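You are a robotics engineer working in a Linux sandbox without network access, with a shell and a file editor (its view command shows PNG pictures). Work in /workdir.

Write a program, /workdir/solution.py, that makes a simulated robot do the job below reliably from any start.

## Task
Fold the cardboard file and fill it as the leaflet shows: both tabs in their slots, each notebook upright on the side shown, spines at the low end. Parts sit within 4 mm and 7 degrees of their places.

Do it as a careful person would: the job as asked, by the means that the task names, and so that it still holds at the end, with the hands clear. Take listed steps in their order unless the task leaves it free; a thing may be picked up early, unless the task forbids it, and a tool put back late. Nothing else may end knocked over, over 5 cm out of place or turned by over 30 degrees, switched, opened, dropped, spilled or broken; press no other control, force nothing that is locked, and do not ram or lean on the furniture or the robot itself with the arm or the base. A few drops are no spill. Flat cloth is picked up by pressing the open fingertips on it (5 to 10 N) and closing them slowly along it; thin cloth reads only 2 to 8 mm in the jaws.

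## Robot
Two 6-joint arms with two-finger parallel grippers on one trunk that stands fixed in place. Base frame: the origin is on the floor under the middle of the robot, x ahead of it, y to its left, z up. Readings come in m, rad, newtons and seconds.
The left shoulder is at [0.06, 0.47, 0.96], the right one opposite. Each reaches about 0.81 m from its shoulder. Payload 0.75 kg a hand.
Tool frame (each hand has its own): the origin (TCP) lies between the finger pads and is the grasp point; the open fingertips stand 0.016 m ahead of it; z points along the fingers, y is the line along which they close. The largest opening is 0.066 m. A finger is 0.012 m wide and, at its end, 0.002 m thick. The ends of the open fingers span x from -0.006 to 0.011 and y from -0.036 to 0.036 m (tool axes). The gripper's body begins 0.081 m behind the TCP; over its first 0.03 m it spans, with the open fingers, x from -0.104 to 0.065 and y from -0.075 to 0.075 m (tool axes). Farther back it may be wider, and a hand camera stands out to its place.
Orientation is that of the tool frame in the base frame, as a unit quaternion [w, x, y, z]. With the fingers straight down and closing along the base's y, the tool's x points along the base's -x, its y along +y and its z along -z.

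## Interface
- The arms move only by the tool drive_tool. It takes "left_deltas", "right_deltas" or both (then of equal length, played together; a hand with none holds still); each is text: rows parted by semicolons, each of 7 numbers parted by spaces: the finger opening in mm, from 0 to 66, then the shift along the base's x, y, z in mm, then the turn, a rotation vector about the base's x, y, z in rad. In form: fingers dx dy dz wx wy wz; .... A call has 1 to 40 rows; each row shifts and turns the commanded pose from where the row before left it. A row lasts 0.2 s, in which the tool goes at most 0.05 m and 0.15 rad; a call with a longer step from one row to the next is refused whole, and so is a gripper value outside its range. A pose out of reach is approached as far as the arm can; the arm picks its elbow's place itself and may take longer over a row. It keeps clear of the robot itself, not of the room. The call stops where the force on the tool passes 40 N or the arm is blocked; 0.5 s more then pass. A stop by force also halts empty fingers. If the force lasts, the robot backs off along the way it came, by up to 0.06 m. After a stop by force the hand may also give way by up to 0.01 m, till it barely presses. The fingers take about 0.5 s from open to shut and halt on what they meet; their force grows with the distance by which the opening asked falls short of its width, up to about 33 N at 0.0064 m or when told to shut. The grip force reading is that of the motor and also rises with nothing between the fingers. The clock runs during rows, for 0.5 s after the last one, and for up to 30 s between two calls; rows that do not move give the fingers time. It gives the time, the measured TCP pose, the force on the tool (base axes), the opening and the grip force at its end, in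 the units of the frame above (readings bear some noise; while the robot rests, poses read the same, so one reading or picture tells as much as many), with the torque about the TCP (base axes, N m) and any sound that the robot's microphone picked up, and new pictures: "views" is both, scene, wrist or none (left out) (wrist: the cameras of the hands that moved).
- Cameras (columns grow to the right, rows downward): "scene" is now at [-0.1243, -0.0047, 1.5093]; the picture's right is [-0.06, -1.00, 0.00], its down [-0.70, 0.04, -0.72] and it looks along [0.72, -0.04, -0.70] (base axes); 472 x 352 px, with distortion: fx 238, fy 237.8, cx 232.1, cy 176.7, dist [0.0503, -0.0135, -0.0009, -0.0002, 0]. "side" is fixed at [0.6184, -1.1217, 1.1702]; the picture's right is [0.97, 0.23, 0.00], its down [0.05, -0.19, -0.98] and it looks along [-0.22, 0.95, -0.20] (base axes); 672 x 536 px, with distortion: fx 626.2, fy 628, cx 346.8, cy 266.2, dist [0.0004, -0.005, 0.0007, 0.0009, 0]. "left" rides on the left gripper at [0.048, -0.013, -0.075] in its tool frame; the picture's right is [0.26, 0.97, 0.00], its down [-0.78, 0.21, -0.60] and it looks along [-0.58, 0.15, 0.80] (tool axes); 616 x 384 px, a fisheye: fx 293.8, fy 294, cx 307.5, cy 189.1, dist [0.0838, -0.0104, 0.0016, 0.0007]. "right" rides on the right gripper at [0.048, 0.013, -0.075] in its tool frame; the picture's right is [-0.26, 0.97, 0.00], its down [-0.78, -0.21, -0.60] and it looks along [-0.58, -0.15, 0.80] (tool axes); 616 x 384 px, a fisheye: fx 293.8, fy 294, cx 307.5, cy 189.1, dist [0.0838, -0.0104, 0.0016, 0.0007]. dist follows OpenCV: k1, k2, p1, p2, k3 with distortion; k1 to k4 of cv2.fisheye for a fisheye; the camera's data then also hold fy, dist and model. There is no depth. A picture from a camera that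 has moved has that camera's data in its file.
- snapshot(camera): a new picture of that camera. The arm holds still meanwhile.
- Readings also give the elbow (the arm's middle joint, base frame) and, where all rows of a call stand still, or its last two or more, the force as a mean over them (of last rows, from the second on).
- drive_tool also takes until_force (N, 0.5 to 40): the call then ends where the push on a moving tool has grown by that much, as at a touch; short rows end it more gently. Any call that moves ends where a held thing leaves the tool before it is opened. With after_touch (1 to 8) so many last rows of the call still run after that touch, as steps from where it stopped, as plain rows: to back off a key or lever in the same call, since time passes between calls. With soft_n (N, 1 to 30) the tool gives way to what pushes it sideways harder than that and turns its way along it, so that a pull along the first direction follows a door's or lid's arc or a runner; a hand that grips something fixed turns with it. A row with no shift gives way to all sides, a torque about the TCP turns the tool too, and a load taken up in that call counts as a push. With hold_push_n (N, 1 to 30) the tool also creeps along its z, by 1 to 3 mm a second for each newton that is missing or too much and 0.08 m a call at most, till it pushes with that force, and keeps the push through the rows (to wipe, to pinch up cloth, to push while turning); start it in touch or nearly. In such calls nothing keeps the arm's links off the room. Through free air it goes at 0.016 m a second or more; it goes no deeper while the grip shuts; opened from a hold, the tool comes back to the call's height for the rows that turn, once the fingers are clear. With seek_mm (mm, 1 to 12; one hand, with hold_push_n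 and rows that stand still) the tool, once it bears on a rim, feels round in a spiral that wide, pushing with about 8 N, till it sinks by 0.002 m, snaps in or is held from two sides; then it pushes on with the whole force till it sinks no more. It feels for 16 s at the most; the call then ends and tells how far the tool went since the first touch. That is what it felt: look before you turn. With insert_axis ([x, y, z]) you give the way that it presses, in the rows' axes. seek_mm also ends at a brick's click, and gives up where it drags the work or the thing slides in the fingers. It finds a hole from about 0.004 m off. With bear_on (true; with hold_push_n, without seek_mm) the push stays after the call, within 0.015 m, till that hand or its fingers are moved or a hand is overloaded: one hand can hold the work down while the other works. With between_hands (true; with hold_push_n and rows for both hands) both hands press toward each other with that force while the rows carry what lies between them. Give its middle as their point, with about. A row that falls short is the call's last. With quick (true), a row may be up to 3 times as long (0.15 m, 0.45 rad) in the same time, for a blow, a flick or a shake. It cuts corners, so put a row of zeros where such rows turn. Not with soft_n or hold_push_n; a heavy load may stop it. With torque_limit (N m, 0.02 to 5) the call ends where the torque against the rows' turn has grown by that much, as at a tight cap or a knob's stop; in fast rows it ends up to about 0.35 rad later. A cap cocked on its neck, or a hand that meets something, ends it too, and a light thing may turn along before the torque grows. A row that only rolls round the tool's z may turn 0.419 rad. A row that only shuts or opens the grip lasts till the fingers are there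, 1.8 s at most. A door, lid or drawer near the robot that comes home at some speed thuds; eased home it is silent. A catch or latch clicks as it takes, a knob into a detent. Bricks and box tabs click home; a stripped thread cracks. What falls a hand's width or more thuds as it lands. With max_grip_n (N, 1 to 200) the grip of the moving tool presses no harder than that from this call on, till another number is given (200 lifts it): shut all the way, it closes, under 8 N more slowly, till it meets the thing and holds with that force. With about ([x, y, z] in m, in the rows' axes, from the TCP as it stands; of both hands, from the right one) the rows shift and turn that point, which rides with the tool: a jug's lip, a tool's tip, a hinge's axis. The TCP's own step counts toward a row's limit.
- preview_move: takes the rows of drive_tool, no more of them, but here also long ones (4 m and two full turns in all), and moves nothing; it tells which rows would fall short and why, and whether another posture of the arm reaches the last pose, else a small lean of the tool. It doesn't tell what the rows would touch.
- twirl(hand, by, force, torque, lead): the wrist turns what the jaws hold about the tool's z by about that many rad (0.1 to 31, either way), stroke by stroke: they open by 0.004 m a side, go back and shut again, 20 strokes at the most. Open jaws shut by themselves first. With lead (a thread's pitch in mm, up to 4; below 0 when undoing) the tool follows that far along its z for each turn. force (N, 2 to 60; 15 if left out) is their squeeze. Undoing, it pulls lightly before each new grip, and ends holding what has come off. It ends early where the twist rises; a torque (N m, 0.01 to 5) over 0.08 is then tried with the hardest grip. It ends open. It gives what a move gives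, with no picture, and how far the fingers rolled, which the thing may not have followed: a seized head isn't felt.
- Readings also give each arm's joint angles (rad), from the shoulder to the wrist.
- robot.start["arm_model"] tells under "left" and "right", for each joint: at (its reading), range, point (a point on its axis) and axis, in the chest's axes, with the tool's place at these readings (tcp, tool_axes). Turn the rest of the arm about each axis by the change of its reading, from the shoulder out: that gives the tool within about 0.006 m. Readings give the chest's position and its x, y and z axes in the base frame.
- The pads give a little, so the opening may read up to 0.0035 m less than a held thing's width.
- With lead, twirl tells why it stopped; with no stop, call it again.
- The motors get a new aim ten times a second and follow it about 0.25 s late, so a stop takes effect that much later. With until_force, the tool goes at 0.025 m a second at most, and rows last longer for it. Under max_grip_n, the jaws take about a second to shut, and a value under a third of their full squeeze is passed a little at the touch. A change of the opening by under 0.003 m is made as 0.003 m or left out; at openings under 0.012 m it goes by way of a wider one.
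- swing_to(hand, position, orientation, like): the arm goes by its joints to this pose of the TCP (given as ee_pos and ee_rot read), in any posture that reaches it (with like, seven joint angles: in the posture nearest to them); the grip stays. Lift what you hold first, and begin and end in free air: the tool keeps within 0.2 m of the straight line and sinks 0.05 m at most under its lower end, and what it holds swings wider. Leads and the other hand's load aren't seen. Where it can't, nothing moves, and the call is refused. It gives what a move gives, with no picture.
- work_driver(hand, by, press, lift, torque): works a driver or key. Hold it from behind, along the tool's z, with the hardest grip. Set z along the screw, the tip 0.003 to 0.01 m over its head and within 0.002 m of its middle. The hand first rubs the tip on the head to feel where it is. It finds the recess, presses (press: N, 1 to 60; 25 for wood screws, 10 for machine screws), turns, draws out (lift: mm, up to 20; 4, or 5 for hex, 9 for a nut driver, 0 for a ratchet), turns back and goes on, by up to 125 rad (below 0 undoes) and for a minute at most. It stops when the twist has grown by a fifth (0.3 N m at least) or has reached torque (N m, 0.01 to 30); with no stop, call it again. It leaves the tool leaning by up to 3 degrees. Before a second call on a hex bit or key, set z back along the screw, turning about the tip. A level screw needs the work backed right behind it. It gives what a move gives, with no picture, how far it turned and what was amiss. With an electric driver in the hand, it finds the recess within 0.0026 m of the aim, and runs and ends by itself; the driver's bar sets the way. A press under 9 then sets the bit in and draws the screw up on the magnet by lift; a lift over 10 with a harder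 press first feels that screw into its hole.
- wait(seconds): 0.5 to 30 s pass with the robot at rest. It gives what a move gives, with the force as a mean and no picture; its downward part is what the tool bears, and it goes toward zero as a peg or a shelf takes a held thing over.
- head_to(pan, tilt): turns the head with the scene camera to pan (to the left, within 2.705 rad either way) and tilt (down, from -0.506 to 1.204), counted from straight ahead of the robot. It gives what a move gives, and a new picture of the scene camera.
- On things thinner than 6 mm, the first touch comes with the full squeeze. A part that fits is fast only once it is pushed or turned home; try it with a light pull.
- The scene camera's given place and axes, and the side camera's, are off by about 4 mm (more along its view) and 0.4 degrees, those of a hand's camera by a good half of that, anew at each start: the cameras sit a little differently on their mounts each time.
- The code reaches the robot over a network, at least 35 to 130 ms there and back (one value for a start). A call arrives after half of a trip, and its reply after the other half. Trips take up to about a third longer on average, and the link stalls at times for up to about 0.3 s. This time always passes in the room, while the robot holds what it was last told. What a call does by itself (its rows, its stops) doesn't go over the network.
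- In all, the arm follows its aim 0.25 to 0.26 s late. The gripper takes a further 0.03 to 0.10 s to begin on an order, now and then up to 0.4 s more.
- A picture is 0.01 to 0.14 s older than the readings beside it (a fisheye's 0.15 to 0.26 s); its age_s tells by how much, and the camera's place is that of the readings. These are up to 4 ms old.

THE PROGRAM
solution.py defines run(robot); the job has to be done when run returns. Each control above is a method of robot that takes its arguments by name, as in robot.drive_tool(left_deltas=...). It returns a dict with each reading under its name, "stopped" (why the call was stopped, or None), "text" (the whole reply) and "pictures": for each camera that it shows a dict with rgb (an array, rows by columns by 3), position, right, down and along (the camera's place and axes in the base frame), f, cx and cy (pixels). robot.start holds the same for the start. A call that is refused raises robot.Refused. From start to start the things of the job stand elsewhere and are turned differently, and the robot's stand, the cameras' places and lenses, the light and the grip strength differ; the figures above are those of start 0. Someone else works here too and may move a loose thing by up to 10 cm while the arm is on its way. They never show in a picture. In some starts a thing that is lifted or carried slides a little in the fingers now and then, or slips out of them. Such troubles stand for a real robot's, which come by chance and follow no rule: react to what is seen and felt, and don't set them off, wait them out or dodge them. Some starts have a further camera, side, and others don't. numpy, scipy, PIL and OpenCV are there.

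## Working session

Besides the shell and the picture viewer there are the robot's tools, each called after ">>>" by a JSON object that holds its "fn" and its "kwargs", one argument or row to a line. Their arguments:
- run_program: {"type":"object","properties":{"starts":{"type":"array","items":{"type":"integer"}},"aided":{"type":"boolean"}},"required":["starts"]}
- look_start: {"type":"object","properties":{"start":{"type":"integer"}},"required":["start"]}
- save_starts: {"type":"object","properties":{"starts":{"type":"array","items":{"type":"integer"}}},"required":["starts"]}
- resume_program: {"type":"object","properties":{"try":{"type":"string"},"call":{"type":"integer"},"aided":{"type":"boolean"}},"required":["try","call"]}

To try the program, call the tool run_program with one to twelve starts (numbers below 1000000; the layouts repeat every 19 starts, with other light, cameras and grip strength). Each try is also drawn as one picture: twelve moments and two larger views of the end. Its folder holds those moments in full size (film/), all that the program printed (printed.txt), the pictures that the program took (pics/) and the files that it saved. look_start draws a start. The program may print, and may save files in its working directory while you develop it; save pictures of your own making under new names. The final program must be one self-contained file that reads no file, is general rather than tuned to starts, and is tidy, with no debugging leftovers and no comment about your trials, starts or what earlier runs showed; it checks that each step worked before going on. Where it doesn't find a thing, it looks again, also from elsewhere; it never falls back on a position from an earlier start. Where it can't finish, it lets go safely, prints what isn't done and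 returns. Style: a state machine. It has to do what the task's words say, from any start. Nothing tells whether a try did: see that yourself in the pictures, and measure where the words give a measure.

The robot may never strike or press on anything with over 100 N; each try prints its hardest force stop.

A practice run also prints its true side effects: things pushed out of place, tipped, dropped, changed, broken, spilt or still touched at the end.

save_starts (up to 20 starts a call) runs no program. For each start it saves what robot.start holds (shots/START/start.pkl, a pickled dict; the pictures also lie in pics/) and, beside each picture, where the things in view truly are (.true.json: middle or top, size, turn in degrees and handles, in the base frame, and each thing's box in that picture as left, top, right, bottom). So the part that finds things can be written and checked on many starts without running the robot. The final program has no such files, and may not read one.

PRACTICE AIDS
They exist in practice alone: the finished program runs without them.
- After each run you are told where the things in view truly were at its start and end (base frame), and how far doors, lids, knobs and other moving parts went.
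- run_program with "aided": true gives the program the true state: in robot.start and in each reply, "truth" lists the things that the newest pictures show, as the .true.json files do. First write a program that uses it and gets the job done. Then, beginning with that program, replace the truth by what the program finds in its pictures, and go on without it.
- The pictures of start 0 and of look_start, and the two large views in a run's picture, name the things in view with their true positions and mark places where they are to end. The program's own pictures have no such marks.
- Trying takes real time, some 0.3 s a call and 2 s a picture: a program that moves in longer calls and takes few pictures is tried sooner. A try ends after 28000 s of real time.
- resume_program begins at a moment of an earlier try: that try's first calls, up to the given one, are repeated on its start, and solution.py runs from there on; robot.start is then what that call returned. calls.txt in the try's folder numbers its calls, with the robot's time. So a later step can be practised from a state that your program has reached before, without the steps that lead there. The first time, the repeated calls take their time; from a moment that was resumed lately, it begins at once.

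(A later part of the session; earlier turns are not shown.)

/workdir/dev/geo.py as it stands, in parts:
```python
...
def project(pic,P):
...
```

View /workdir/dev/a.png

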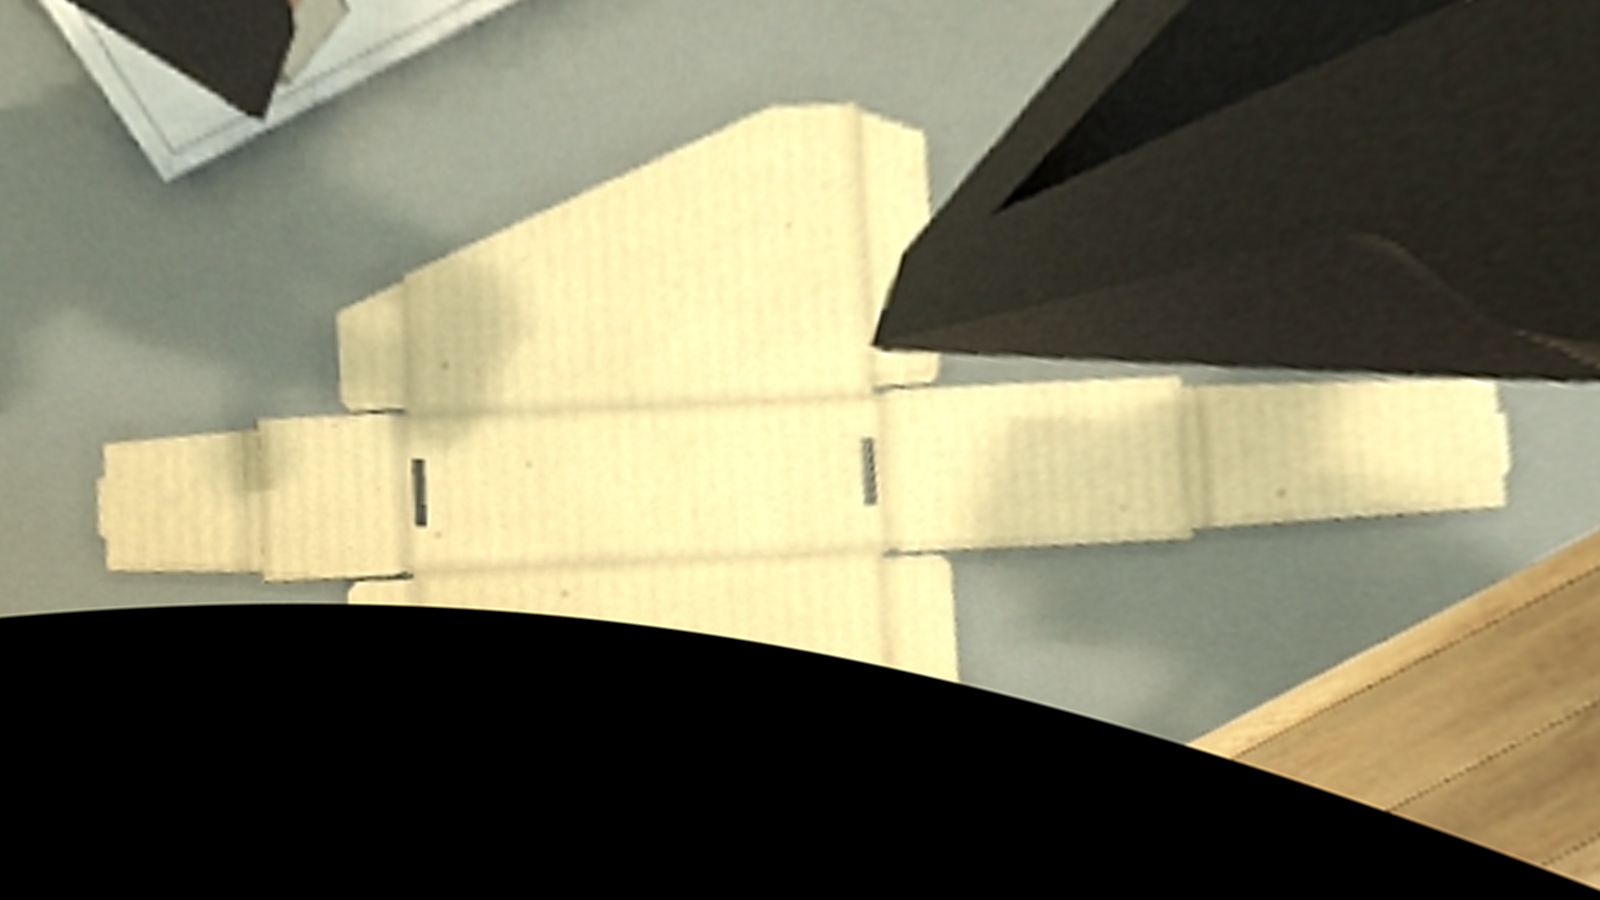

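```bash
cd /workdir; sed -i "/a=np.array(th\['cardboard file tall outer wall'\]/d" dev/geo.py; python3 dev/geo.py
```

```text
('cardboard file first side', 'axis') [-1.  0.  0.] [0. 0. 0.]
('cardboard file first side', 'centre') [ 11.5 -81.6   0. ] [0.4 0.4 0. ]
('cardboard file first side', 'pivot') [ -0.2 -31.6   0. ] [0.3 0.4 0. ]
('cardboard file first side low ear', 'axis') [0. 1. 0.] [0. 0. 0.]
('cardboard file first side low ear', 'centre') [-107.2  -58.5    0. ] [0.4 0.6 0. ]
('cardboard file first side low ear', 'h') [-113.5  -57.2    0. ] [0.3 0.6 0. ]
('cardboard file first side low ear', 'pivot') [-94.1 -61.2   0. ] [0.4 0.7 0. ]
('cardboard file first side tall ear', 'axis') [-0. -1.  0.] [0. 0. 0.]
('cardboard file first side tall ear', 'centre') [107.4 -90.    0. ] [0.4 0.6 0. ]
('cardboard file first side tall ear', 'h') [113.1 -88.8   0. ] [0.3 0.3 0. ]
('cardboard file first side tall ear', 'pivot') [ 93.8 -92.9   0. ] [0.4 0.6 0. ]
('cardboard file low inner wall', 'axis') [0. 1. 0.] [0. 0. 0.]
('cardboard file low inner wall', 'centre') [-190.5   -0.3    0. ] [0.3 0.3 0. ]
('cardboard file low inner wall', 'h') [-2.113e+02 -2.000e-01  0.000e+00] [0.3 0.4 0. ]
('cardboard file low inner wall', 'pivot') [-162.2   -0.4    0. ] [0.3 0.3 0. ]
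('cardboard file low outer wall', 'axis') [0. 1. 0.] [0. 0. 0.]
('cardboard file low outer wall', 'centre') [-126.6   -0.     0. ] [0.3 0.6 0. ]
('cardboard file low outer wall', 'pivot') [-97.4   0.1   0. ] [0.3 0.5 0. ]
('cardboard file low wall top', 'axis') [0. 1. 0.] [0. 0. 0.]
('cardboard file low wall top', 'centre') [-159.   -0.    0.] [0.4 0.6 0. ]
('cardboard file low wall top', 'pivot') [-1.554e+02  1.000e-01  0.000e+00] [0.4 0.6 0. ]
('cardboard file second side', 'axis') [ 1. -0.  0.] [0. 0. 0.]
('cardboard file second side', 'centre') [11.5 81.6  0. ] [0.4 0.4 0. ]
('cardboard file second side', 'pivot') [-0.2 31.3  0. ] [0.3 0.5 0. ]
('cardboard file second side low ear', 'axis') [0. 1. 0.] [0. 0. 0.]
('cardboard file second side low ear', 'centre') [-107.3   58.5    0. ] [0.4 0.5 0. ]
('cardboard file second side low ear', 'h') [-113.5   57.3    0. ] [0.4 0.6 0. ]
('cardboard file second side low ear', 'pivot') [-93.9  61.2   0. ] [0.5 0.6 0. ]
('cardboard file second side tall ear', 'axis') [-0. -1.  0.] [0. 0. 0.]
('cardboard file second side tall ear', 'centre') [107.3  89.8   0. ] [0.5 0.6 0. ]
('cardboard file second side tall ear', 'h') [113.3  88.7   0. ] [0.6 0.6 0. ]
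('cardboard file second side tall ear', 'pivot') [93.7 92.6  0. ] [0.4 0.5 0. ]
('cardboard file tall inner wall', 'axis') [-0. -1.  0.] [0. 0. 0.]
('cardboard file tall inner wall', 'centre') [ 2.843e+02 -2.000e-01  0.000e+00] [0.4 1.1 0. ]
('cardboard file tall inner wall', 'h') [ 3.37e+02 -3.00e-01  0.00e+00] [0.3 1.2 0. ]
('cardboard file tall inner wall', 'pivot') [ 2.25e+02 -1.00e-01  0.00e+00] [0.3 0.7 0. ]
('cardboard file tall outer wall', 'axis') [-0. -1.  0.] [0. 0. 0.]
('cardboard file tall outer wall', 'centre') [ 1.579e+02 -1.000e-01  0.000e+00] [0.2 0.6 0. ]
('cardboard file tall outer wall', 'pivot') [97.2 -0.1  0. ] [0.3 0.5 0. ]
('cardboard file tall wall top', 'axis') [-0. -1.  0.] [0. 0. 0.]
('cardboard file tall wall top', 'centre') [ 2.219e+02 -1.000e-01  0.000e+00] [0.3 0.9 0. ]
('cardboard file tall wall top', 'pivot') [ 2.181e+02 -1.000e-01  0.000e+00] [0.4 0.9 0. ]
```

```bash
cd /workdir; pip list 2>/dev/null | head -40; which gcc g++ cc; cat > dev/lib.py <<'EOF'
import numpy as np, pickle, time
from scipy.spatial.transform import Rotation as Ro
def q2R(q): return Ro.from_quat([q[1],q[2],q[3],q[0]]).as_matrix()
def R2q(R):
    q=Ro.from_matrix(R).as_quat(); return [float(q[3]),float(q[0]),float(q[1]),float(q[2])]
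def rv(v): return Ro.from_rotvec(v).as_matrix()
def logR(R): return Ro.from_matrix(R).as_rotvec()
def Rx(a): return rv([a,0,0])
def Ry(a): return rv([0,a,0])
def Rz(a): return rv([0,0,a])
def T(R=np.eye(3),p=(0,0,0)):
    M=np.eye(4); M[:3,:3]=R; M[:3,3]=p; return M
def inv(M): return T(M[:3,:3].T,-M[:3,:3].T@M[:3,3])
DOWN=np.diag([-1.,1,-1])
def unit(v): v=np.asarray(v,float); return v/np.linalg.norm(v)
def frame_zy(z,y):
    z=unit(z); y=unit(np.asarray(y,float)-z*np.dot(y,z)); return np.array([np.cross(y,z),y,z]).T
SH={'left':np.array([0.06,0.47,0.96]),'right':np.array([0.06,-0.47,0.96])}
SG={'left':np.array([-1,1,1,-1,1,-1.]),'right':np.ones(6)}
LO=np.array([-3.05,-1.815,0.035,-3.05,-1.83,-3.05]); HI=np.array([3.05,1.22,3.106,3.05,2.199,3.05])
L2=np.hypot(0.3,0.06); A2=np.arctan2(0.06,0.3); L3=0.3; L6=0.1997
def q6(q7): return np.array([q7[i] for i in (0,1,3,4,5,6)])
def q7(q): return [float(q[0]),float(q[1]),0.0]+[float(x) for x in q[2:]]
def chain(h,q):
    q=q*SG[h]; R1=Rz(q[0]); R2=R1@Ry(q[1]); e=SH[h]+R2@[0.06,0,0.3]; R3=R2@Ry(q[2]); w=e+R3@[0,0,L3]
    R4=R3@Rz(q[3]); R5=R4@Ry(q[4]); R6=R5@Rz(q[5]); p=w+R6@[0,0,L6]
    ax=np.array([[0,0,1.],R1[:,1],R1[:,1],R3[:,2],R4[:,1],R5[:,2]])*SG[h][:,None]
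    pts=np.array([SH[h],SH[h],e,w,w,w])
    return T(R6,p),ax,pts
def fk(h,q): return chain(h,q)[0]
def jac(h,q):
    M,ax,pts=chain(h,q); return np.vstack([np.cross(ax,M[:3,3]-pts).T,ax.T])
def ik(h,M):
    w=M[:3,3]-L6*M[:3,2]-SH[h]; d=np.linalg.norm(w)
    c=(d*d-L2*L2-L3*L3)/(2*L2*L3)
    if abs(c)>1: return []
    b=np.arccos(c); a1=np.arctan2(w[1],w[0]); el=np.arctan2(np.hypot(w[0],w[1]),w[2])
    a2=el-np.arctan2(L3*np.sin(b),L2+L3*np.cos(b))-A2; a3=b+A2
    Rw=(Rz(a1)@Ry(a2+a3)).T@M[:3,:3]; out=[]
    for s in (1,-1):
        a5=s*np.arccos(np.clip(Rw[2,2],-1,1)); a4=np.arctan2(s*Rw[1,2],s*Rw[0,2]); a6=np.arctan2(s*Rw[2,1],-s*Rw[2,0])
        q=np.array([a1,a2,a3,a4,a5,a6])*SG[h]
        if np.all(q>LO) and np.all(q<HI): out.append(q)
    return out
def pose(r,h): return T(q2R(r[h+'_ee_rot']),r[h+'_ee_pos'])
def diff(A,B):
    return np.r_[(A[:3,3]-B[:3,3])*1000,np.degrees(logR(A[:3,:3]@B[:3,:3].T))]
np.set_printoptions(precision=2,suppress=True,linewidth=200)
if __name__=='__main__':
    for s in range(4):
        d=pickle.load(open(f'/workdir/shots/{s}/start.pkl','rb'))
        for h in SH:
            m=d['arm_model'][h]; q=q6(m['at']); M=fk(h,q)
            print(h,diff(M,pose(d,h)),diff(M,T(np.array(m['tool_axes']).T,np.array(m['tcp'])+[0,0,.96])),[x-q for x in ik(h,M)][0])
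            p=d['pictures'][h]; C=T(np.array([p['right'],p['down'],p['along']]).T,p['position'])
            print(np.round(inv(pose(d,h))@C,4)[:3].tolist(),p['f'],p['fy'],p['cx'],p['cy'],p['dist'].tolist())
EOF
python3 dev/lib.py
```

```text
left [ 0.39 -0.22  0.03  0.02  0.06 -0.  ] [ 0.19 -0.32 -0.07 -0.    0.05 -0.05] [ 0. -0. -0. -0.  0. -0.]
[[0.259, -0.7746, -0.577, 0.0482], [0.9658, 0.2075, 0.1549, -0.0131], [-0.0003, -0.5975, 0.8019, -0.0741]] 293.8 294.0 307.5 189.1 [0.0838, -0.0104, 0.0016, 0.0007]
right [ 0.39 -0.26  0.1   0.06  0.08  0.08] [ 0.29 -0.26 -0.    0.    0.04  0.04] [-0. -0.  0. -0. -0.  0.]
[[-0.2528, -0.7761, -0.5776, 0.0485], [0.9674, -0.2036, -0.1501, 0.0118], [-0.0011, -0.5969, 0.8024, -0.0752]] 293.8 294.0 307.5 189.1 [0.0838, -0.0104, 0.0016, 0.0007]
left [ 0.25 -0.15  0.03  0.06  0.02  0.02] [ 0.15 -0.35 -0.07 -0.    0.05 -0.05] [-0.  0. -0.  0.  0. -0.]
[[0.2588, -0.7746, -0.5769, 0.0479], [0.9659, 0.2077, 0.1546, -0.0116], [-0.0, -0.5973, 0.8021, -0.0736]] 293.8 294.0 307.5 189.1 [0.0838, -0.0104, 0.0016, 0.0007]
right [ 0.35  0.26 -0.12 -0.07 -0.02 -0.01] [ 0.25  0.36 -0.02 -0.    0.04  0.05] [ 0. -0.  0. -0. -0.  0.]
[[-0.2554, -0.7752, -0.5776, 0.0479], [0.9668, -0.2037, -0.154, 0.014], [0.0018, -0.5979, 0.8016, -0.075]] 293.8 294.0 307.5 189.1 [0.0838, -0.0104, 0.0016, 0.0007]
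left [ 0.52 -0.26  0.03  0.    0.11 -0.07] [ 0.32 -0.26  0.03 -0.    0.05 -0.04] [ 0.  0.  0.  0. -0.  0.]
[[0.2576, -0.7755, -0.5763, 0.048], [0.9663, 0.2061, 0.1545, -0.012], [-0.0011, -0.5966, 0.8026, -0.0741]] 293.8 294.0 307.5 189.1 [0.0838, -0.0104, 0.0016, 0.0007]
right [ 0.   -0.2   0.18 -0.09  0.    0.02] [ 0.3  -0.3   0.08 -0.    0.04  0.05] [ 0.  0.  0.  0. -0. -0.]
[[-0.2547, -0.7752, -0.5782, 0.0489], [0.967, -0.2041, -0.1522, 0.0135], [-0.0001, -0.5979, 0.8015, -0.0751]] 293.8 294.0 307.5 189.1 [0.0838, -0.0104, 0.0016, 0.0007]
left [ 0.47 -0.24  0.01  0.01  0.11 -0.05] [ 0.37 -0.14  0.01 -0.    0.05 -0.05] [-0.  0. -0. -0.  0.  0.]
[[0.2553, -0.7768, -0.5757, 0.0466], [0.9669, 0.2045, 0.1528, -0.0129], [-0.0009, -0.5956, 0.8033, -0.0738]] 293.8 294.0 307.5 189.1 [0.0838, -0.0104, 0.0016, 0.0007]
right [ 0.21  0.18 -0.07  0.03  0.07 -0.01] [ 0.11  0.28 -0.17 -0.    0.05  0.05] [ 0.  0.  0.  0. -0.  0.]
[[-0.2573, -0.7758, -0.5761, 0.0479], [0.9663, -0.2071, -0.1528, 0.0125], [-0.0008, -0.596, 0.803, -0.0742]] 293.8 294.0 307.5 189.1 [0.0838, -0.0104, 0.0016, 0.0007]which: no gcc in (/usr/local/sbin:/usr/local/bin:/usr/sbin:/usr/bin:/sbin:/bin)
which: no g++ in (/usr/local/sbin:/usr/local/bin:/usr/sbin:/usr/bin:/sbin:/bin)
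which: no cc in (/usr/local/sbin:/usr/local/bin:/usr/sbin:/usr/bin:/sbin:/bin)
```

View /workdir/runs/002_start3/film.png

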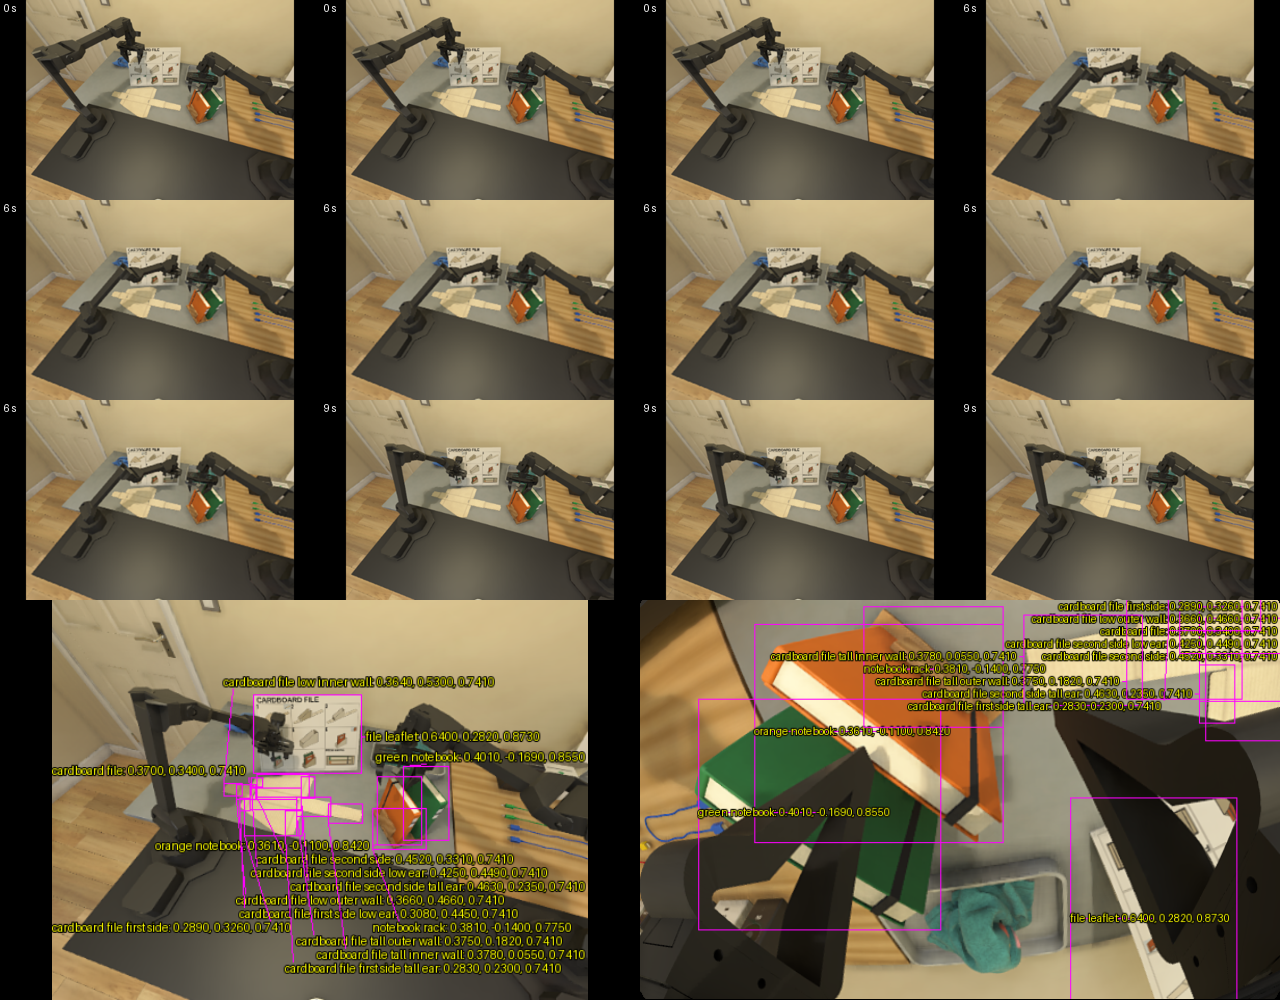

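```bash
cd /workdir; cat > dev/bot.py <<'EOF'
import sys; sys.path.insert(0,'/workdir/dev')
from lib import *
def interp(A,B,t):
    return T(rv(logR(B[:3,:3]@A[:3,:3].T)*t)@A[:3,:3],A[:3,3]+t*(B[:3,3]-A[:3,3]))
class Bot:
    def __init__(s,robot):
        s.r=robot; s.last=robot.start; s.cmd={h:pose(s.last,h) for h in SH}; s.open={h:s.last[h+'_opening']*1000 for h in SH}; s.log=[]; s.shots=[]
    def pose(s,h): return pose(s.last,h)
    def q(s,h): return q6(s.last[h+'_joint angles'])
    def rows(s,A,goals,op,v=0.03,w=0.12):
        rows=[]
        for B in goals:
            n=max(1,int(np.ceil(max(np.linalg.norm(B[:3,3]-A[:3,3])/v,np.linalg.norm(logR(B[:3,:3]@A[:3,:3].T))/w))))
            d=(B[:3,3]-A[:3,3])*1000/n; a=logR(B[:3,:3]@A[:3,:3].T)/n
            rows+=[[op,*d,*a]]*n; A=B
        return rows
    def send(s,rows,**kw):
        txt={h+'_deltas':'; '.join('%.1f %.3f %.3f %.3f %.5f %.5f %.5f'%tuple(r) for r in rr) for h,rr in rows.items()}
        s.last=s.r.drive_tool(**txt,**kw); s.log.append(({h:np.array(r) for h,r in rows.items()},kw,{k:v for k,v in s.last.items() if k!='pictures'})); return s.last
    def snap(s,cam):
        r=s.r.snapshot(camera=cam); s.last=r; s.shots.append((cam,r)); return r['pictures'][cam]
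    def save(s):
        pickle.dump((s.log,s.shots,s.r.start),open('log.pkl','wb'))
EOF
cat > solution.py <<'EOF'
import sys; sys.path.insert(0,'/workdir/dev')
from bot import *
def run(robot):
    b=Bot(robot); th={t['name']:t for t in robot.start['truth']}
    f=th['cardboard file']; c=np.array(f['centre']); rng=np.random.default_rng(0)
    def move(h,B,op=66):
        rows=b.rows(b.cmd[h],[B],op)
        for i in range(0,len(rows),40): r=b.send({h:rows[i:i+40]})
        b.cmd[h]=B
        print(h,diff(b.pose(h),B),r['stopped'],r[h+'_ft_force'],r['time_s'])
    home={'left':T(DOWN,[0.3,0.6,1.1]),'right':T(DOWN,[0.3,-0.55,1.1])}
    for h in SH:
        M=b.cmd[h].copy(); M[2,3]=1.1; move(h,M); move(h,home[h])
    b.snap('scene')
    for h in SH:
        p=robot.start['pictures'][h]; C=inv(pose(robot.start,h))@T(np.array([p['right'],p['down'],p['along']]).T,p['position'])
        n=0
        while n<22:
            R=rv([*rng.uniform(-0.6,0.6,2),0])@Rz(rng.uniform(-1.5,1.5))@DOWN
            d=rng.uniform(0.22,0.38)
            look=R@C[:3,:3]@unit([0,-0.25,1])
            pc=c+[0,(0.02 if h=='left' else -0.05),0]-d*look
            M=T(R,pc-R@C[:3,3])
            if M[0,3]>0.48 or M[0,3]<0.24 or M[2,3]<(0.84 if h=='left' else 0.88) or (M[1,3]<-0.12 and M[2,3]<1.02) or M[1,3]<-0.2: continue
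            qs=[q for q in ik(h,M) if q[4]>0.3 and abs(q[3])<1.3 and abs(q[5])<2.7 and q[2]>0.5]
            if not qs: continue
            n+=1
            r=robot.swing_to(hand=h,position=M[:3,3].tolist(),orientation=R2q(M[:3,:3]),like=q7(qs[0])); b.last=r; b.cmd[h]=M
            print('swing',diff(b.pose(h),M),r[h+'_ft_force'])
            if n%4==0:
                for dz in (0,0,0.002,0.002,0.002,-0.002,-0.002,-0.002):
                    M=M.copy(); M[2,3]+=dz; move(h,M)
            b.snap(h)
        M=b.cmd[h].copy(); M[2,3]=max(M[2,3],1.05); move(h,M)
        move(h,home[h])
    b.save()
EOF
```

```text
(no output)
```

>>> {"fn": "run_program", "kwargs": {
  "starts": [5],
  "aided": true
}}

```text
start 5: the program ran to its end; ended at 164 s after 177 calls; force stops 0; side effects: none; picture: runs/003_start5/film.png
truly, at the start (base frame, m): cardboard file middle [0.419, 0.108, 0.741], turned -96.0 degrees; orange notebook middle [0.377, -0.295, 0.842], turned -5.0 degrees; green notebook middle [0.371, -0.367, 0.855], turned -5.0 degrees; cardboard file first side middle [0.337, 0.104, 0.741], turned to -0.0 degrees (shut 90.0, open 0.0); cardboard file first side tall ear middle [0.319, 0.01, 0.741], turned to 0.0 degrees (shut 90.0, open 0.0); cardboard file tall outer wall middle [0.403, -0.049, 0.741], turned to 0.0 degrees (shut 90.0, open 0.0); notebook rack middle [0.374, -0.331, 0.775], turned -95.0 degrees; cardboard file second side middle [0.499, 0.088, 0.741], turned to -0.0 degrees (shut 90.0, open 0.0); cardboard file first side low ear middle [0.372, 0.22, 0.741], turned to 0.0 degrees (shut 90.0, open 0.0); cardboard file second side tall ear middle [0.498, -0.008, 0.741], turned to 0.0 degrees (shut 90.0, open 0.0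); cardboard file tall wall top middle [0.397, -0.113, 0.741], turned to -0.0 degrees (shut 90.0, open 0.0); cardboard file low outer wall middle [0.432, 0.234, 0.741], turned to 0.0 degrees (shut 90.0, open 0.0); cardboard file tall inner wall middle [0.391, -0.175, 0.741], turned to -0.0 degrees (shut 90.0, open 0.0); cardboard file second side low ear middle [0.488, 0.209, 0.741], turned to 0.0 degrees (shut 90.0, open 0.0); cardboard file low wall top middle [0.435, 0.266, 0.741], turned to -0.0 degrees (shut 90.0, open 0.0); cardboard file low inner wall middle [0.438, 0.297, 0.741], turned to -0.0 degrees (shut 90.0, open 0.0)
truly, at the end (base frame, m): cardboard file middle [0.419, 0.108, 0.741], turned -96.0 degrees; orange notebook middle [0.377, -0.295, 0.842], turned -5.0 degrees; green notebook middle [0.371, -0.367, 0.855], turned -5.0 degrees; notebook rack middle [0.374, -0.331, 0.775], turned -95.0 degrees
truly, parts that move: cardboard file first side turns from 90 (shut) to 0 (open) degrees: -0 at the start, -0 to -0 on the way, -0 at the end; cardboard file first side tall ear turns from 90 (shut) to 0 (open) degrees: 0 at the start, 0 to 0 on the way, 0 at the end; cardboard file tall outer wall turns from 90 (shut) to 0 (open) degrees: 0 at the start, 0 to 0 on the way, 0 at the end; cardboard file second side turns from 90 (shut) to 0 (open) degrees: -0 at the start, -0 to -0 on the way, -0 at the end; cardboard file first side low ear turns from 90 (shut) to 0 (open) degrees: 0 at the start, 0 to 0 on the way, 0 at the end; cardboard file second side tall ear turns from 90 (shut) to 0 (open) degrees: 0 at the start, 0 to 0 on the way, 0 at the end; cardboard file tall wall top turns from 90 (shut) to 0 (open) degrees: -0 at the start, -0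 to -0 on the way, -0 at the end; cardboard file low outer wall turns from 90 (shut) to 0 (open) degrees: 0 at the start, 0 to 0 on the way, 0 at the end
ne [-7.2, -12.5, -2.8] 124.6
right [-1.39 -1.21 -9.61 -0.88  0.48 -0.07] None [-6.7, -14.0, -4.1] 125.3
right [-1.49 -1.31 -8.71 -0.88  0.48 -0.07] None [-6.3, -14.6, -4.3] 126.1
right [-1.19 -1.11 -8.31 -0.88  0.48 -0.07] None [-6.2, -13.4, -2.9] 126.9
right [-1.19 -1.11 -6.31 -0.88  0.48 -0.07] None [-3.3, -5.8, -0.1] 127.6
right [-0.79 -0.21 -7.01 -0.74  0.26  0.02] None [1.7, 4.1, 2.7] 128.4
right [-1.19 -0.11 -8.11 -0.86  0.31  0.07] None [2.0, 5.8, 3.4] 129.2
swing [ -0.61  -2.34 -23.09  -2.21   1.26  -0.51] [3.2, 10.6, 0.8]
swing [ -2.5   -3.02 -30.32  -2.74   1.61  -0.18] [6.2, 8.5, -1.7]
swing [ -0.41  -0.04 -24.95  -1.97   1.72  -0.35] [8.0, 7.6, -0.6]
swing [ -0.37  -5.08 -25.4   -2.85   1.16  -0.18] [3.3, 8.9, -2.4]
right [ -0.27  -5.48 -25.8   -2.77   0.89  -0.1 ] None [3.2, 8.4, -2.4] 137.4
right [ -0.37  -5.58 -25.7   -2.77   0.89  -0.1 ] None [2.8, 8.9, -2.4] 138.1
right [ -1.27  -5.28 -26.9   -2.69   0.85   0.04] None [1.8, 5.5, -3.6] 138.9
right [ -1.27  -5.58 -28.    -2.69   0.85   0.04] None [1.8, 4.7, -3.3] 139.7
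right [ -1.57  -6.48 -29.6   -3.06   0.9    0.08] None [0.4, 1.2, -5.2] 140.4
right [ -1.57  -6.28 -27.3   -3.06   0.9    0.08] None [0.1, 3.1, -2.6] 141.2
right [ -1.27  -5.98 -24.8   -2.74   0.91  -0.21] None [2.1, 4.6, -2.4] 142.0
right [ -1.27  -5.08 -22.7   -2.52   0.75  -0.19] None [1.5, 3.4, -0.8] 142.7
swing [-1.62 -1.1  -7.86 -0.93  0.24 -0.3 ] [-8.7, -12.4, -4.3]
swing [ -1.95  -1.59 -28.35  -2.6    1.57   0.18] [8.2, 11.2, -0.5]
swing [  0.1   -2.62 -19.85  -2.15   1.44  -0.43] [4.2, 8.3, -0.3]
swing [-2.05 -2.65 -6.83 -0.77  0.32  0.62] [-4.4, -9.4, -2.0]
right [-2.05 -2.35 -6.73 -0.77  0.32  0.62] None [-4.6, -7.8, -1.2] 150.0
right [-1.95 -2.35 -6.73 -0.65  0.33  0.63] None [-2.3, -4.4, 0.8] 150.8
right [-2.15 -2.85 -8.53 -0.89  0.56  0.39] None [-3.9, -9.2, -1.0] 151.6
right [-1.85 -2.65 -8.73 -0.98  0.45  0.26] None [-2.8, -7.1, -1.2] 152.4
right [ -2.05  -3.25 -10.53  -1.11   0.67   0.16] None [-3.9, -7.6, -1.4] 153.1
right [-1.95 -3.05 -8.33 -1.11  0.55  0.26] None [-4.3, -7.1, -0.2] 153.9
right [-1.75 -2.75 -6.23 -1.    0.56  0.27] None [-2.9, -5.5, -1.0] 154.7
right [-1.25 -1.15 -3.73 -0.61  0.38  0.18] None [-0.5, 0.5, 2.5] 155.4
swing [ -0.24   0.66 -26.49  -2.67   1.43   0.41] [6.2, 8.1, 0.8]
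swing [-2.2  -4.91 -8.15 -1.12  1.03 -0.53] [-5.8, -7.6, 0.0]
right [  0.9   -0.31 -24.6   -2.12   1.35   0.02] None [-3.5, -5.2, -3.1] 159.7
right [ 0.2   1.4  -5.7   0.23  1.03  0.11] None [-3.8, 1.0, -4.3] 164.3
```

```bash
cd /workdir; cat > dev/an1.py <<'EOF'
import sys; sys.path.insert(0,'/workdir/dev')
from bot import *
import re
log,shots,st=pickle.load(open('runs/003_start5/log.pkl','rb'))
lines=[l for l in open('runs/003_start5/printed.txt') if l.startswith(('left','right'))]
data={'left':[],'right':[]}
for l,(rows,kw,r) in zip(lines,log):
    h=l.split()[0]; d=np.array(re.search(r'\[(.*?)\]',l).group(1).split(),float)
    M=pose(r,h); C=T(rv(-np.radians(d[3:]))@M[:3,:3],M[:3,3]-d[:3]/1000)
    q=q6(r[h+'_joint angles']); qc=min(ik(h,C),key=lambda x:abs(x-q).sum()); qm=min(ik(h,M),key=lambda x:abs(x-q).sum())
    J=jac(h,qm); tau=J.T@np.r_[r[h+'_ft_force'],r[h+'_moment']]
    data[h].append((qm,qc-qm,tau))
print(len(lines),len(log))
def grav(h,q):
    M,ax,pts=chain(h,q); g=np.array([0,0,-1.])
    cols=[]
    for k,p in [(2,pts[2]),(3,pts[3]),(6,M[:3,3])]:
        t=np.array([ax[i]@np.cross(p-pts[i],g) if i<k else 0 for i in range(6)]); cols.append(t)
    return np.array(cols).T
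for h in data:
    Q,E,Ta=map(np.array,zip(*data[h])); G=np.array([grav(h,q) for q in Q])
    for j in range(6):
        A=np.c_[Ta[:,j],G[:,j],np.ones(len(Q))]; x=np.linalg.lstsq(A,E[:,j],rcond=1e-6)[0]
        print(h,j,'x',x*1000,'res mrad',np.std(A@x-E[:,j])*1000,'tau range',Ta[:,j].min().round(2),Ta[:,j].max().round(2),'E',(E[:,j].min()*1000).round(1),(E[:,j].max()*1000).round(1))
for i in range(2,20): print(data['right'][i][1]*1000,data['right'][i][2],data['right'][i][0]*1000-data['right'][i-1][0]*1000)
from PIL import Image
ims=[shots[i][1]['pictures'][shots[i][0]]['rgb'] for i in (1,2,3,24,25,26)]
Image.fromarray(np.vstack([np.hstack(ims[:3]),np.hstack(ims[3:])])).save('dev/a.png')
EOF
python3 dev/an1.py
```

```text
Traceback (most recent call last):
  File "/workdir/dev/an1.py", line 10, in <module>
    q=q6(r[h+'_joint angles']); qc=min(ik(h,C),key=lambda x:abs(x-q).sum()); qm=min(ik(h,M),key=lambda x:abs(x-q).sum())
                                   ~~~^^^^^^^^^^^^^^^^^^^^^^^^^^^^^^^^^^^^^
ValueError: min() iterable argument is empty
```

View /workdir/dev/a.png

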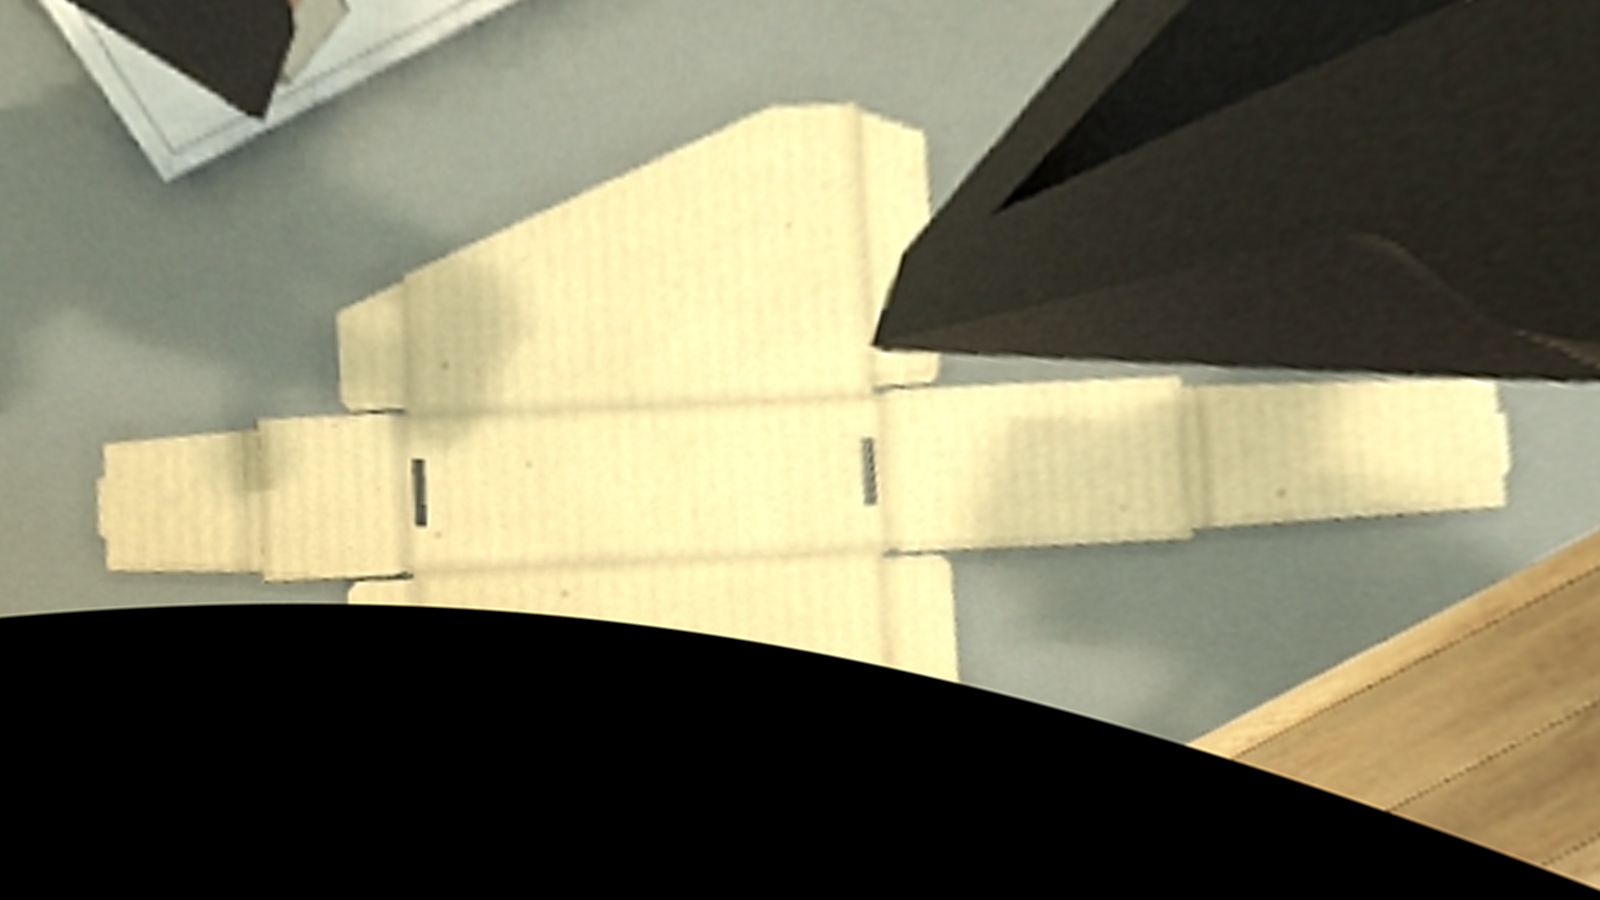

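```bash
cd /workdir; sed -i "s/^    q=q6(r\[h+'_joint angles'\]); qc/    if not ik(h,C) or not ik(h,M): continue\n&/" dev/an1.py; python3 dev/an1.py
```

```text
88 88
left 0 x [-3.54  0.    0.    0.    0.8 ] res mrad 3.3816350223704763 tau range -1.32 1.43 E -4.4 17.4
left 1 x [  -0.66  334.45   49.47 -552.33  148.96] res mrad 5.237900135391092 tau range -1.82 1.94 E -36.0 3.6
left 2 x [ -3.78  -0.   -76.37 -65.14  34.66] res mrad 4.1629621281619915 tau range -2.21 2.98 E -24.1 5.2
left 3 x [  0.54   0.     0.   -86.2   -0.87] res mrad 4.420342584214705 tau range -0.41 0.4 E -18.4 9.5
left 4 x [ 3.97  0.    0.   35.87 -1.03] res mrad 4.3881939989308325 tau range -1.16 2.46 E -14.0 13.4
left 5 x [ 8.    0.    0.   -0.   -0.14] res mrad 4.564386906624348 tau range -0.04 0.06 E -7.2 15.2
right 0 x [-0.42  0.    0.    0.   -0.8 ] res mrad 1.8235596875294298 tau range -0.75 1.8 E -6.9 2.9
right 1 x [  -0.28 -833.65 1030.56 -153.13 -270.28] res mrad 5.547421484247991 tau range -1.89 2.52 E -49.2 10.6
right 2 x [ -3.8   -0.   123.92 -64.97 -19.03] res mrad 4.352264514953514 tau range -2.29 3.92 E -25.4 21.6
right 3 x [  3.17   0.     0.   -50.69   0.17] res mrad 2.700078841105735 tau range -0.45 0.3 E -6.9 8.2
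right 4 x [ 1.07  0.    0.   15.67 -0.69] res mrad 4.155188935645936 tau range -1.45 3.15 E -9.2 8.3
right 5 x [17.18  0.    0.   -0.    0.69] res mrad 4.366788705080583 tau range -0.05 0.06 E -9.3 11.4
[ -2.85 -43.48   1.82   2.81  -2.03   0.47] [-0.51  0.46 -2.01  0.06 -1.36 -0.04] [1068.27  629.38  -30.85  400.8  -860.32 -400.2 ]
[ -2.66 -42.87   0.87   2.64  -1.78   0.85] [-0.21  0.18 -2.29  0.18 -1.43 -0.04] [-0.19 -0.61  0.95  0.17 -0.24 -0.39]
[ -2.8  -41.7   -3.52   0.95   5.07   3.46] [-0.37  0.83 -1.4  -0.   -1.24 -0.03] [ 0.14 -3.93  1.17 -0.45 -1.41  0.57]
[ -1.88 -40.79  -9.21  -3.26   7.44   6.45] [-0.42  1.09 -0.47 -0.08 -0.83  0.  ] [-0.94 -3.58  2.39  2.21  3.17  0.2 ]
[ -1.73 -41.3  -10.56   0.33   4.27  -1.55] [ 0.35  1.63  0.53  0.05 -0.31  0.05] [-0.09 -2.21 -1.9  -5.8   8.54 11.2 ]
[ -1.61 -38.41  -5.99   3.11  -2.95  -3.83] [ 0.26  1.06 -0.32  0.09 -0.51 -0.02] [-0.2  -0.17 -1.3  -0.51  1.83 -1.01]
[ -2.3  -35.47  -1.85   7.91  -7.07  -9.25] [-0.06  0.22 -0.86  0.07 -0.51 -0.  ] [ 0.75 -0.24 -0.88 -2.91 -1.37  2.35]
[ -2.48 -32.18  -0.13   8.25  -4.31  -7.04] [-0.17 -0.11 -1.58  0.13 -0.85 -0.03] [ 0.17 -0.58  1.56  1.84 -8.31 -5.41]
[ -2.55  -5.07 -14.59   7.64   4.13  -1.74] [ 1.15  0.43  2.46 -0.44  1.99 -0.02] [ -96.34  438.25 -642.01  295.72  452.16 1223.88]
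[-2.11 -7.68 -9.83  7.25 -0.06 -1.28] [ 1.42  0.67  2.44 -0.43  1.88 -0.05] [-0.46  2.65 -4.81  0.46  4.27 -0.48]
[ -2.24  -9.68 -10.74   7.36   0.34  -2.47] [ 1.8   1.14  2.84 -0.42  2.04 -0.05] [ 0.17 -0.01 -2.3  -1.18  3.55  4.68]
[ -2.25 -10.09 -15.47   6.45   4.97  -0.91] [ 1.08  0.57  2.29 -0.43  1.76 -0.02] [-0.01 -1.53  1.44  0.02 -0.59  1.93]
[ -1.51 -13.09 -16.27   3.26   3.92   1.78] [ 1.36  1.47  2.62 -0.45  1.65  0.01] [-0.71  0.98 -2.38  2.23  4.89  0.89]
[ -1.4  -11.37 -12.23   4.25  -0.54  -1.98] [ 0.86  0.21  1.05 -0.07  0.94  0.  ] [-0.11  0.22 -0.75 -0.1   0.47  0.27]
[ -1.67  -8.4  -10.34   6.14  -2.45  -5.15] [ 0.9  -0.54  0.71  0.05  1.08 -0.01] [ 0.24 -1.03  1.46 -0.83 -2.15 -0.42]
[-1.69 -7.48 -4.81  7.13 -5.23 -6.61] [ 0.5  -0.54  0.54 -0.    0.94  0.  ] [ 0.01  1.25 -2.7  -0.16 -0.84 -1.9 ]
[ -2.97  -6.49 -12.81   4.07   1.25  -1.87] [ 0.18  1.38  3.16  0.11  2.83 -0.01] [ 469.29   69.63 -416.96 -784.27   70.6  1582.93]
[ -1.93  -6.07 -14.08  -0.29   2.4   -0.62] [0.36 1.6  3.24 0.16 2.8  0.  ] [-1.01 -0.31  1.06  4.3  -0.97 -1.16]
```

```bash
cd /workdir; cat > dev/fit0.py <<'EOF'
import sys; sys.path.insert(0,'/workdir/dev')
from bot import *
from geo import project
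import cv2
from scipy.ndimage import map_coordinates, gaussian_filter
from scipy.optimize import least_squares
HALF=np.array([(-218.8,13),(-218.8,26),(-162,26),(-155.4,28.5),(-155.4,33),(-121,33),(-120.5,72),(-94,85),(60,151),(94,151),(120.5,138),(121,33),(218.1,33),(218.1,28.5),(225,26),(343.6,26),(343.6,13)])
def samples(half,step=4):
    P=[];N=[];I=[]
    for s in (1,-1):
        for i,(a,b) in enumerate(zip(half[:-1],half[1:])):
            L=np.linalg.norm(b-a)
            if L<9: continue
            n=np.array([-(b-a)[1],(b-a)[0]])/L
            for t in np.arange(3,L-2.9,step): P.append((a+(b-a)*t/L)*[1,s]); N.append(n*[1,s]); I.append(i)
    P=np.array(P)/1000; N=np.array(N)
    return np.c_[P,np.full(len(P),0.0015)],np.c_[N,np.zeros(len(N))],np.array(I)
def camT(p): return T(np.array([p['right'],p['down'],p['along']]).T,p['position'])
def proj(p,C,P):
    q=dict(p); q['position']=C[:3,3]; q['right'],q['down'],q['along']=C[:3,:3].T; return project(q,P)
def se(x): return T(rv(x[3:]),x[:3])
def feat(rgb):
    L=np.log(rgb.astype(np.float32)+8); return L.mean(2)+1.5*(L[...,0]-L[...,2]), rgb.max(2).astype(np.float32)
def fit(p,C,half=HALF):
    F,V=feat(p['rgb']); F=gaussian_filter(F,0.7); P,N,I=samples(half)
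    dark=cv2.dilate((gaussian_filter(V,1)<85).astype(np.uint8),np.ones((7,7)))
    F2=gaussian_filter(F,1.5)
    def get(A,uv,o=1): return map_coordinates(A,[uv[...,1],uv[...,0]],order=o,cval=np.nan if o else 1)
    best=[]
    for a in np.radians(np.arange(-6,7,1.5)):
      for dx in np.arange(-.04,.041,.005):
        dy=np.arange(-.04,.041,.005); sh=np.c_[dy*0+dx,dy,dy*0][:,None]
        Pa=P[::3]@Rz(a).T+sh; Na=N[::3]@Rz(a).T
        ui,uo=proj(p,C,Pa-.005*Na),proj(p,C,Pa+.005*Na)
        d=np.clip(np.nan_to_num(get(F2,ui)-get(F2,uo)),-.3,.3)*(get(dark,ui,0)==0)*(get(dark,uo,0)==0)
        k=d.sum(1).argmax(); best.append((d.sum(1)[k],a,dx,dy[k]))
    _,a,dx,dy=max(best); C=inv(T(Rz(a),[dx,dy,0]))@C
    for rng in (12,8,5,3,3):
        uv=proj(p,C,P); n=proj(p,C,P+N*1e-4)-uv; t=proj(p,C,P+np.cross([0,0,1],N)*1e-4)-uv
        nn=np.c_[-t[:,1],t[:,0]]; nn*=np.sign((nn*n).sum(1))[:,None]/np.linalg.norm(nn,axis=1)[:,None]
        s=np.arange(-rng,rng+.01,.25); U=uv[:,None]+s[None,:,None]*nn[:,None]
        g=get(F,U-nn[:,None]*.75)-get(F,U+nn[:,None]*.75); g[get(dark,U,0)>0]=np.nan
        ok=~np.isnan(g).any(1); g=np.nan_to_num(g); k=g.argmax(1); ok&=(g.max(1)>0.06)&(k>0)&(k<len(s)-1)
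        m=U[np.arange(len(P)),k]
        r=least_squares(lambda x:((proj(p,C@se(x),P[ok])-m[ok])*nn[ok]).sum(1),np.zeros(6),loss='cauchy',f_scale=max(.5,rng/6),x_scale=[.001]*3+[.003]*3)
        C=C@se(r.x)
    return C,ok,r.fun,m,nn
def file_true(th):
    loc={'':(0,0),' first side':(11.5,-81.6),' second side':(11.5,81.6),' tall inner wall':(284.3,0),' low inner wall':(-190.5,0),' tall outer wall':(157.8,0),' low outer wall':(-126.6,0),' tall wall top':(221.8,0),' low wall top':(-159,0),
     ' first side tall ear':(107.3,-89.9),' second side tall ear':(107.3,89.9),' first side low ear':(-107.3,-58.5),' second side low ear':(-107.3,58.5)}
    A=np.array([complex(*v)/1000 for k,v in loc.items() if 'cardboard file'+k in th]); B=np.array([complex(*th['cardboard file'+k]['centre'][:2]) for k in loc if 'cardboard file'+k in th])
    r=np.sum((B-B.mean())*np.conj(A-A.mean())); r/=abs(r); t=B.mean()-r*A.mean()
    return T(Rz(np.angle(r)),[t.real,t.imag,0.7413])
if __name__=='__main__':
    log,shots,st=pickle.load(open(sys.argv[1]+'/log.pkl','rb'))
    F=file_true({t['name']:t for t in st['truth']}); out=[]; res=[]
    for cam,r in shots:
        if cam not in SH: continue
        p=r['pictures'][cam]; C0=inv(F)@camT(p); C,ok,e,m,nn=fit(p,C0)
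        Mt=F@C@inv(camT(p))@pose(r,cam); D=diff(Mt,pose(r,cam)); R=pose(r,cam)[:3,:3]
        print(cam,ok.sum(),np.median(abs(e)).round(2),D,R.T@D[:3],R.T@D[3:],q6(r[cam+'_joint angles']))
        out.append((cam,r,C,ok,m,nn))
    pickle.dump((F,out),open(sys.argv[1]+'/fits.pkl','wb'))
EOF
python3 dev/fit0.py runs/003_start5
```

```text
Traceback (most recent call last):
  File "/workdir/dev/fit0.py", line 60, in <module>
    Mt=F@C@inv(camT(p))@pose(r,cam); D=diff(Mt,pose(r,cam)); R=pose(r,cam)[:3,:3]
                        ~~~~^^^^^^^
  File "/workdir/dev/lib.py", line 45, in pose
    def pose(r,h): return T(q2R(r[h+'_ee_rot']),r[h+'_ee_pos'])
                                ~^^^^^^^^^^^^^
KeyError: 'left_ee_rot'
```

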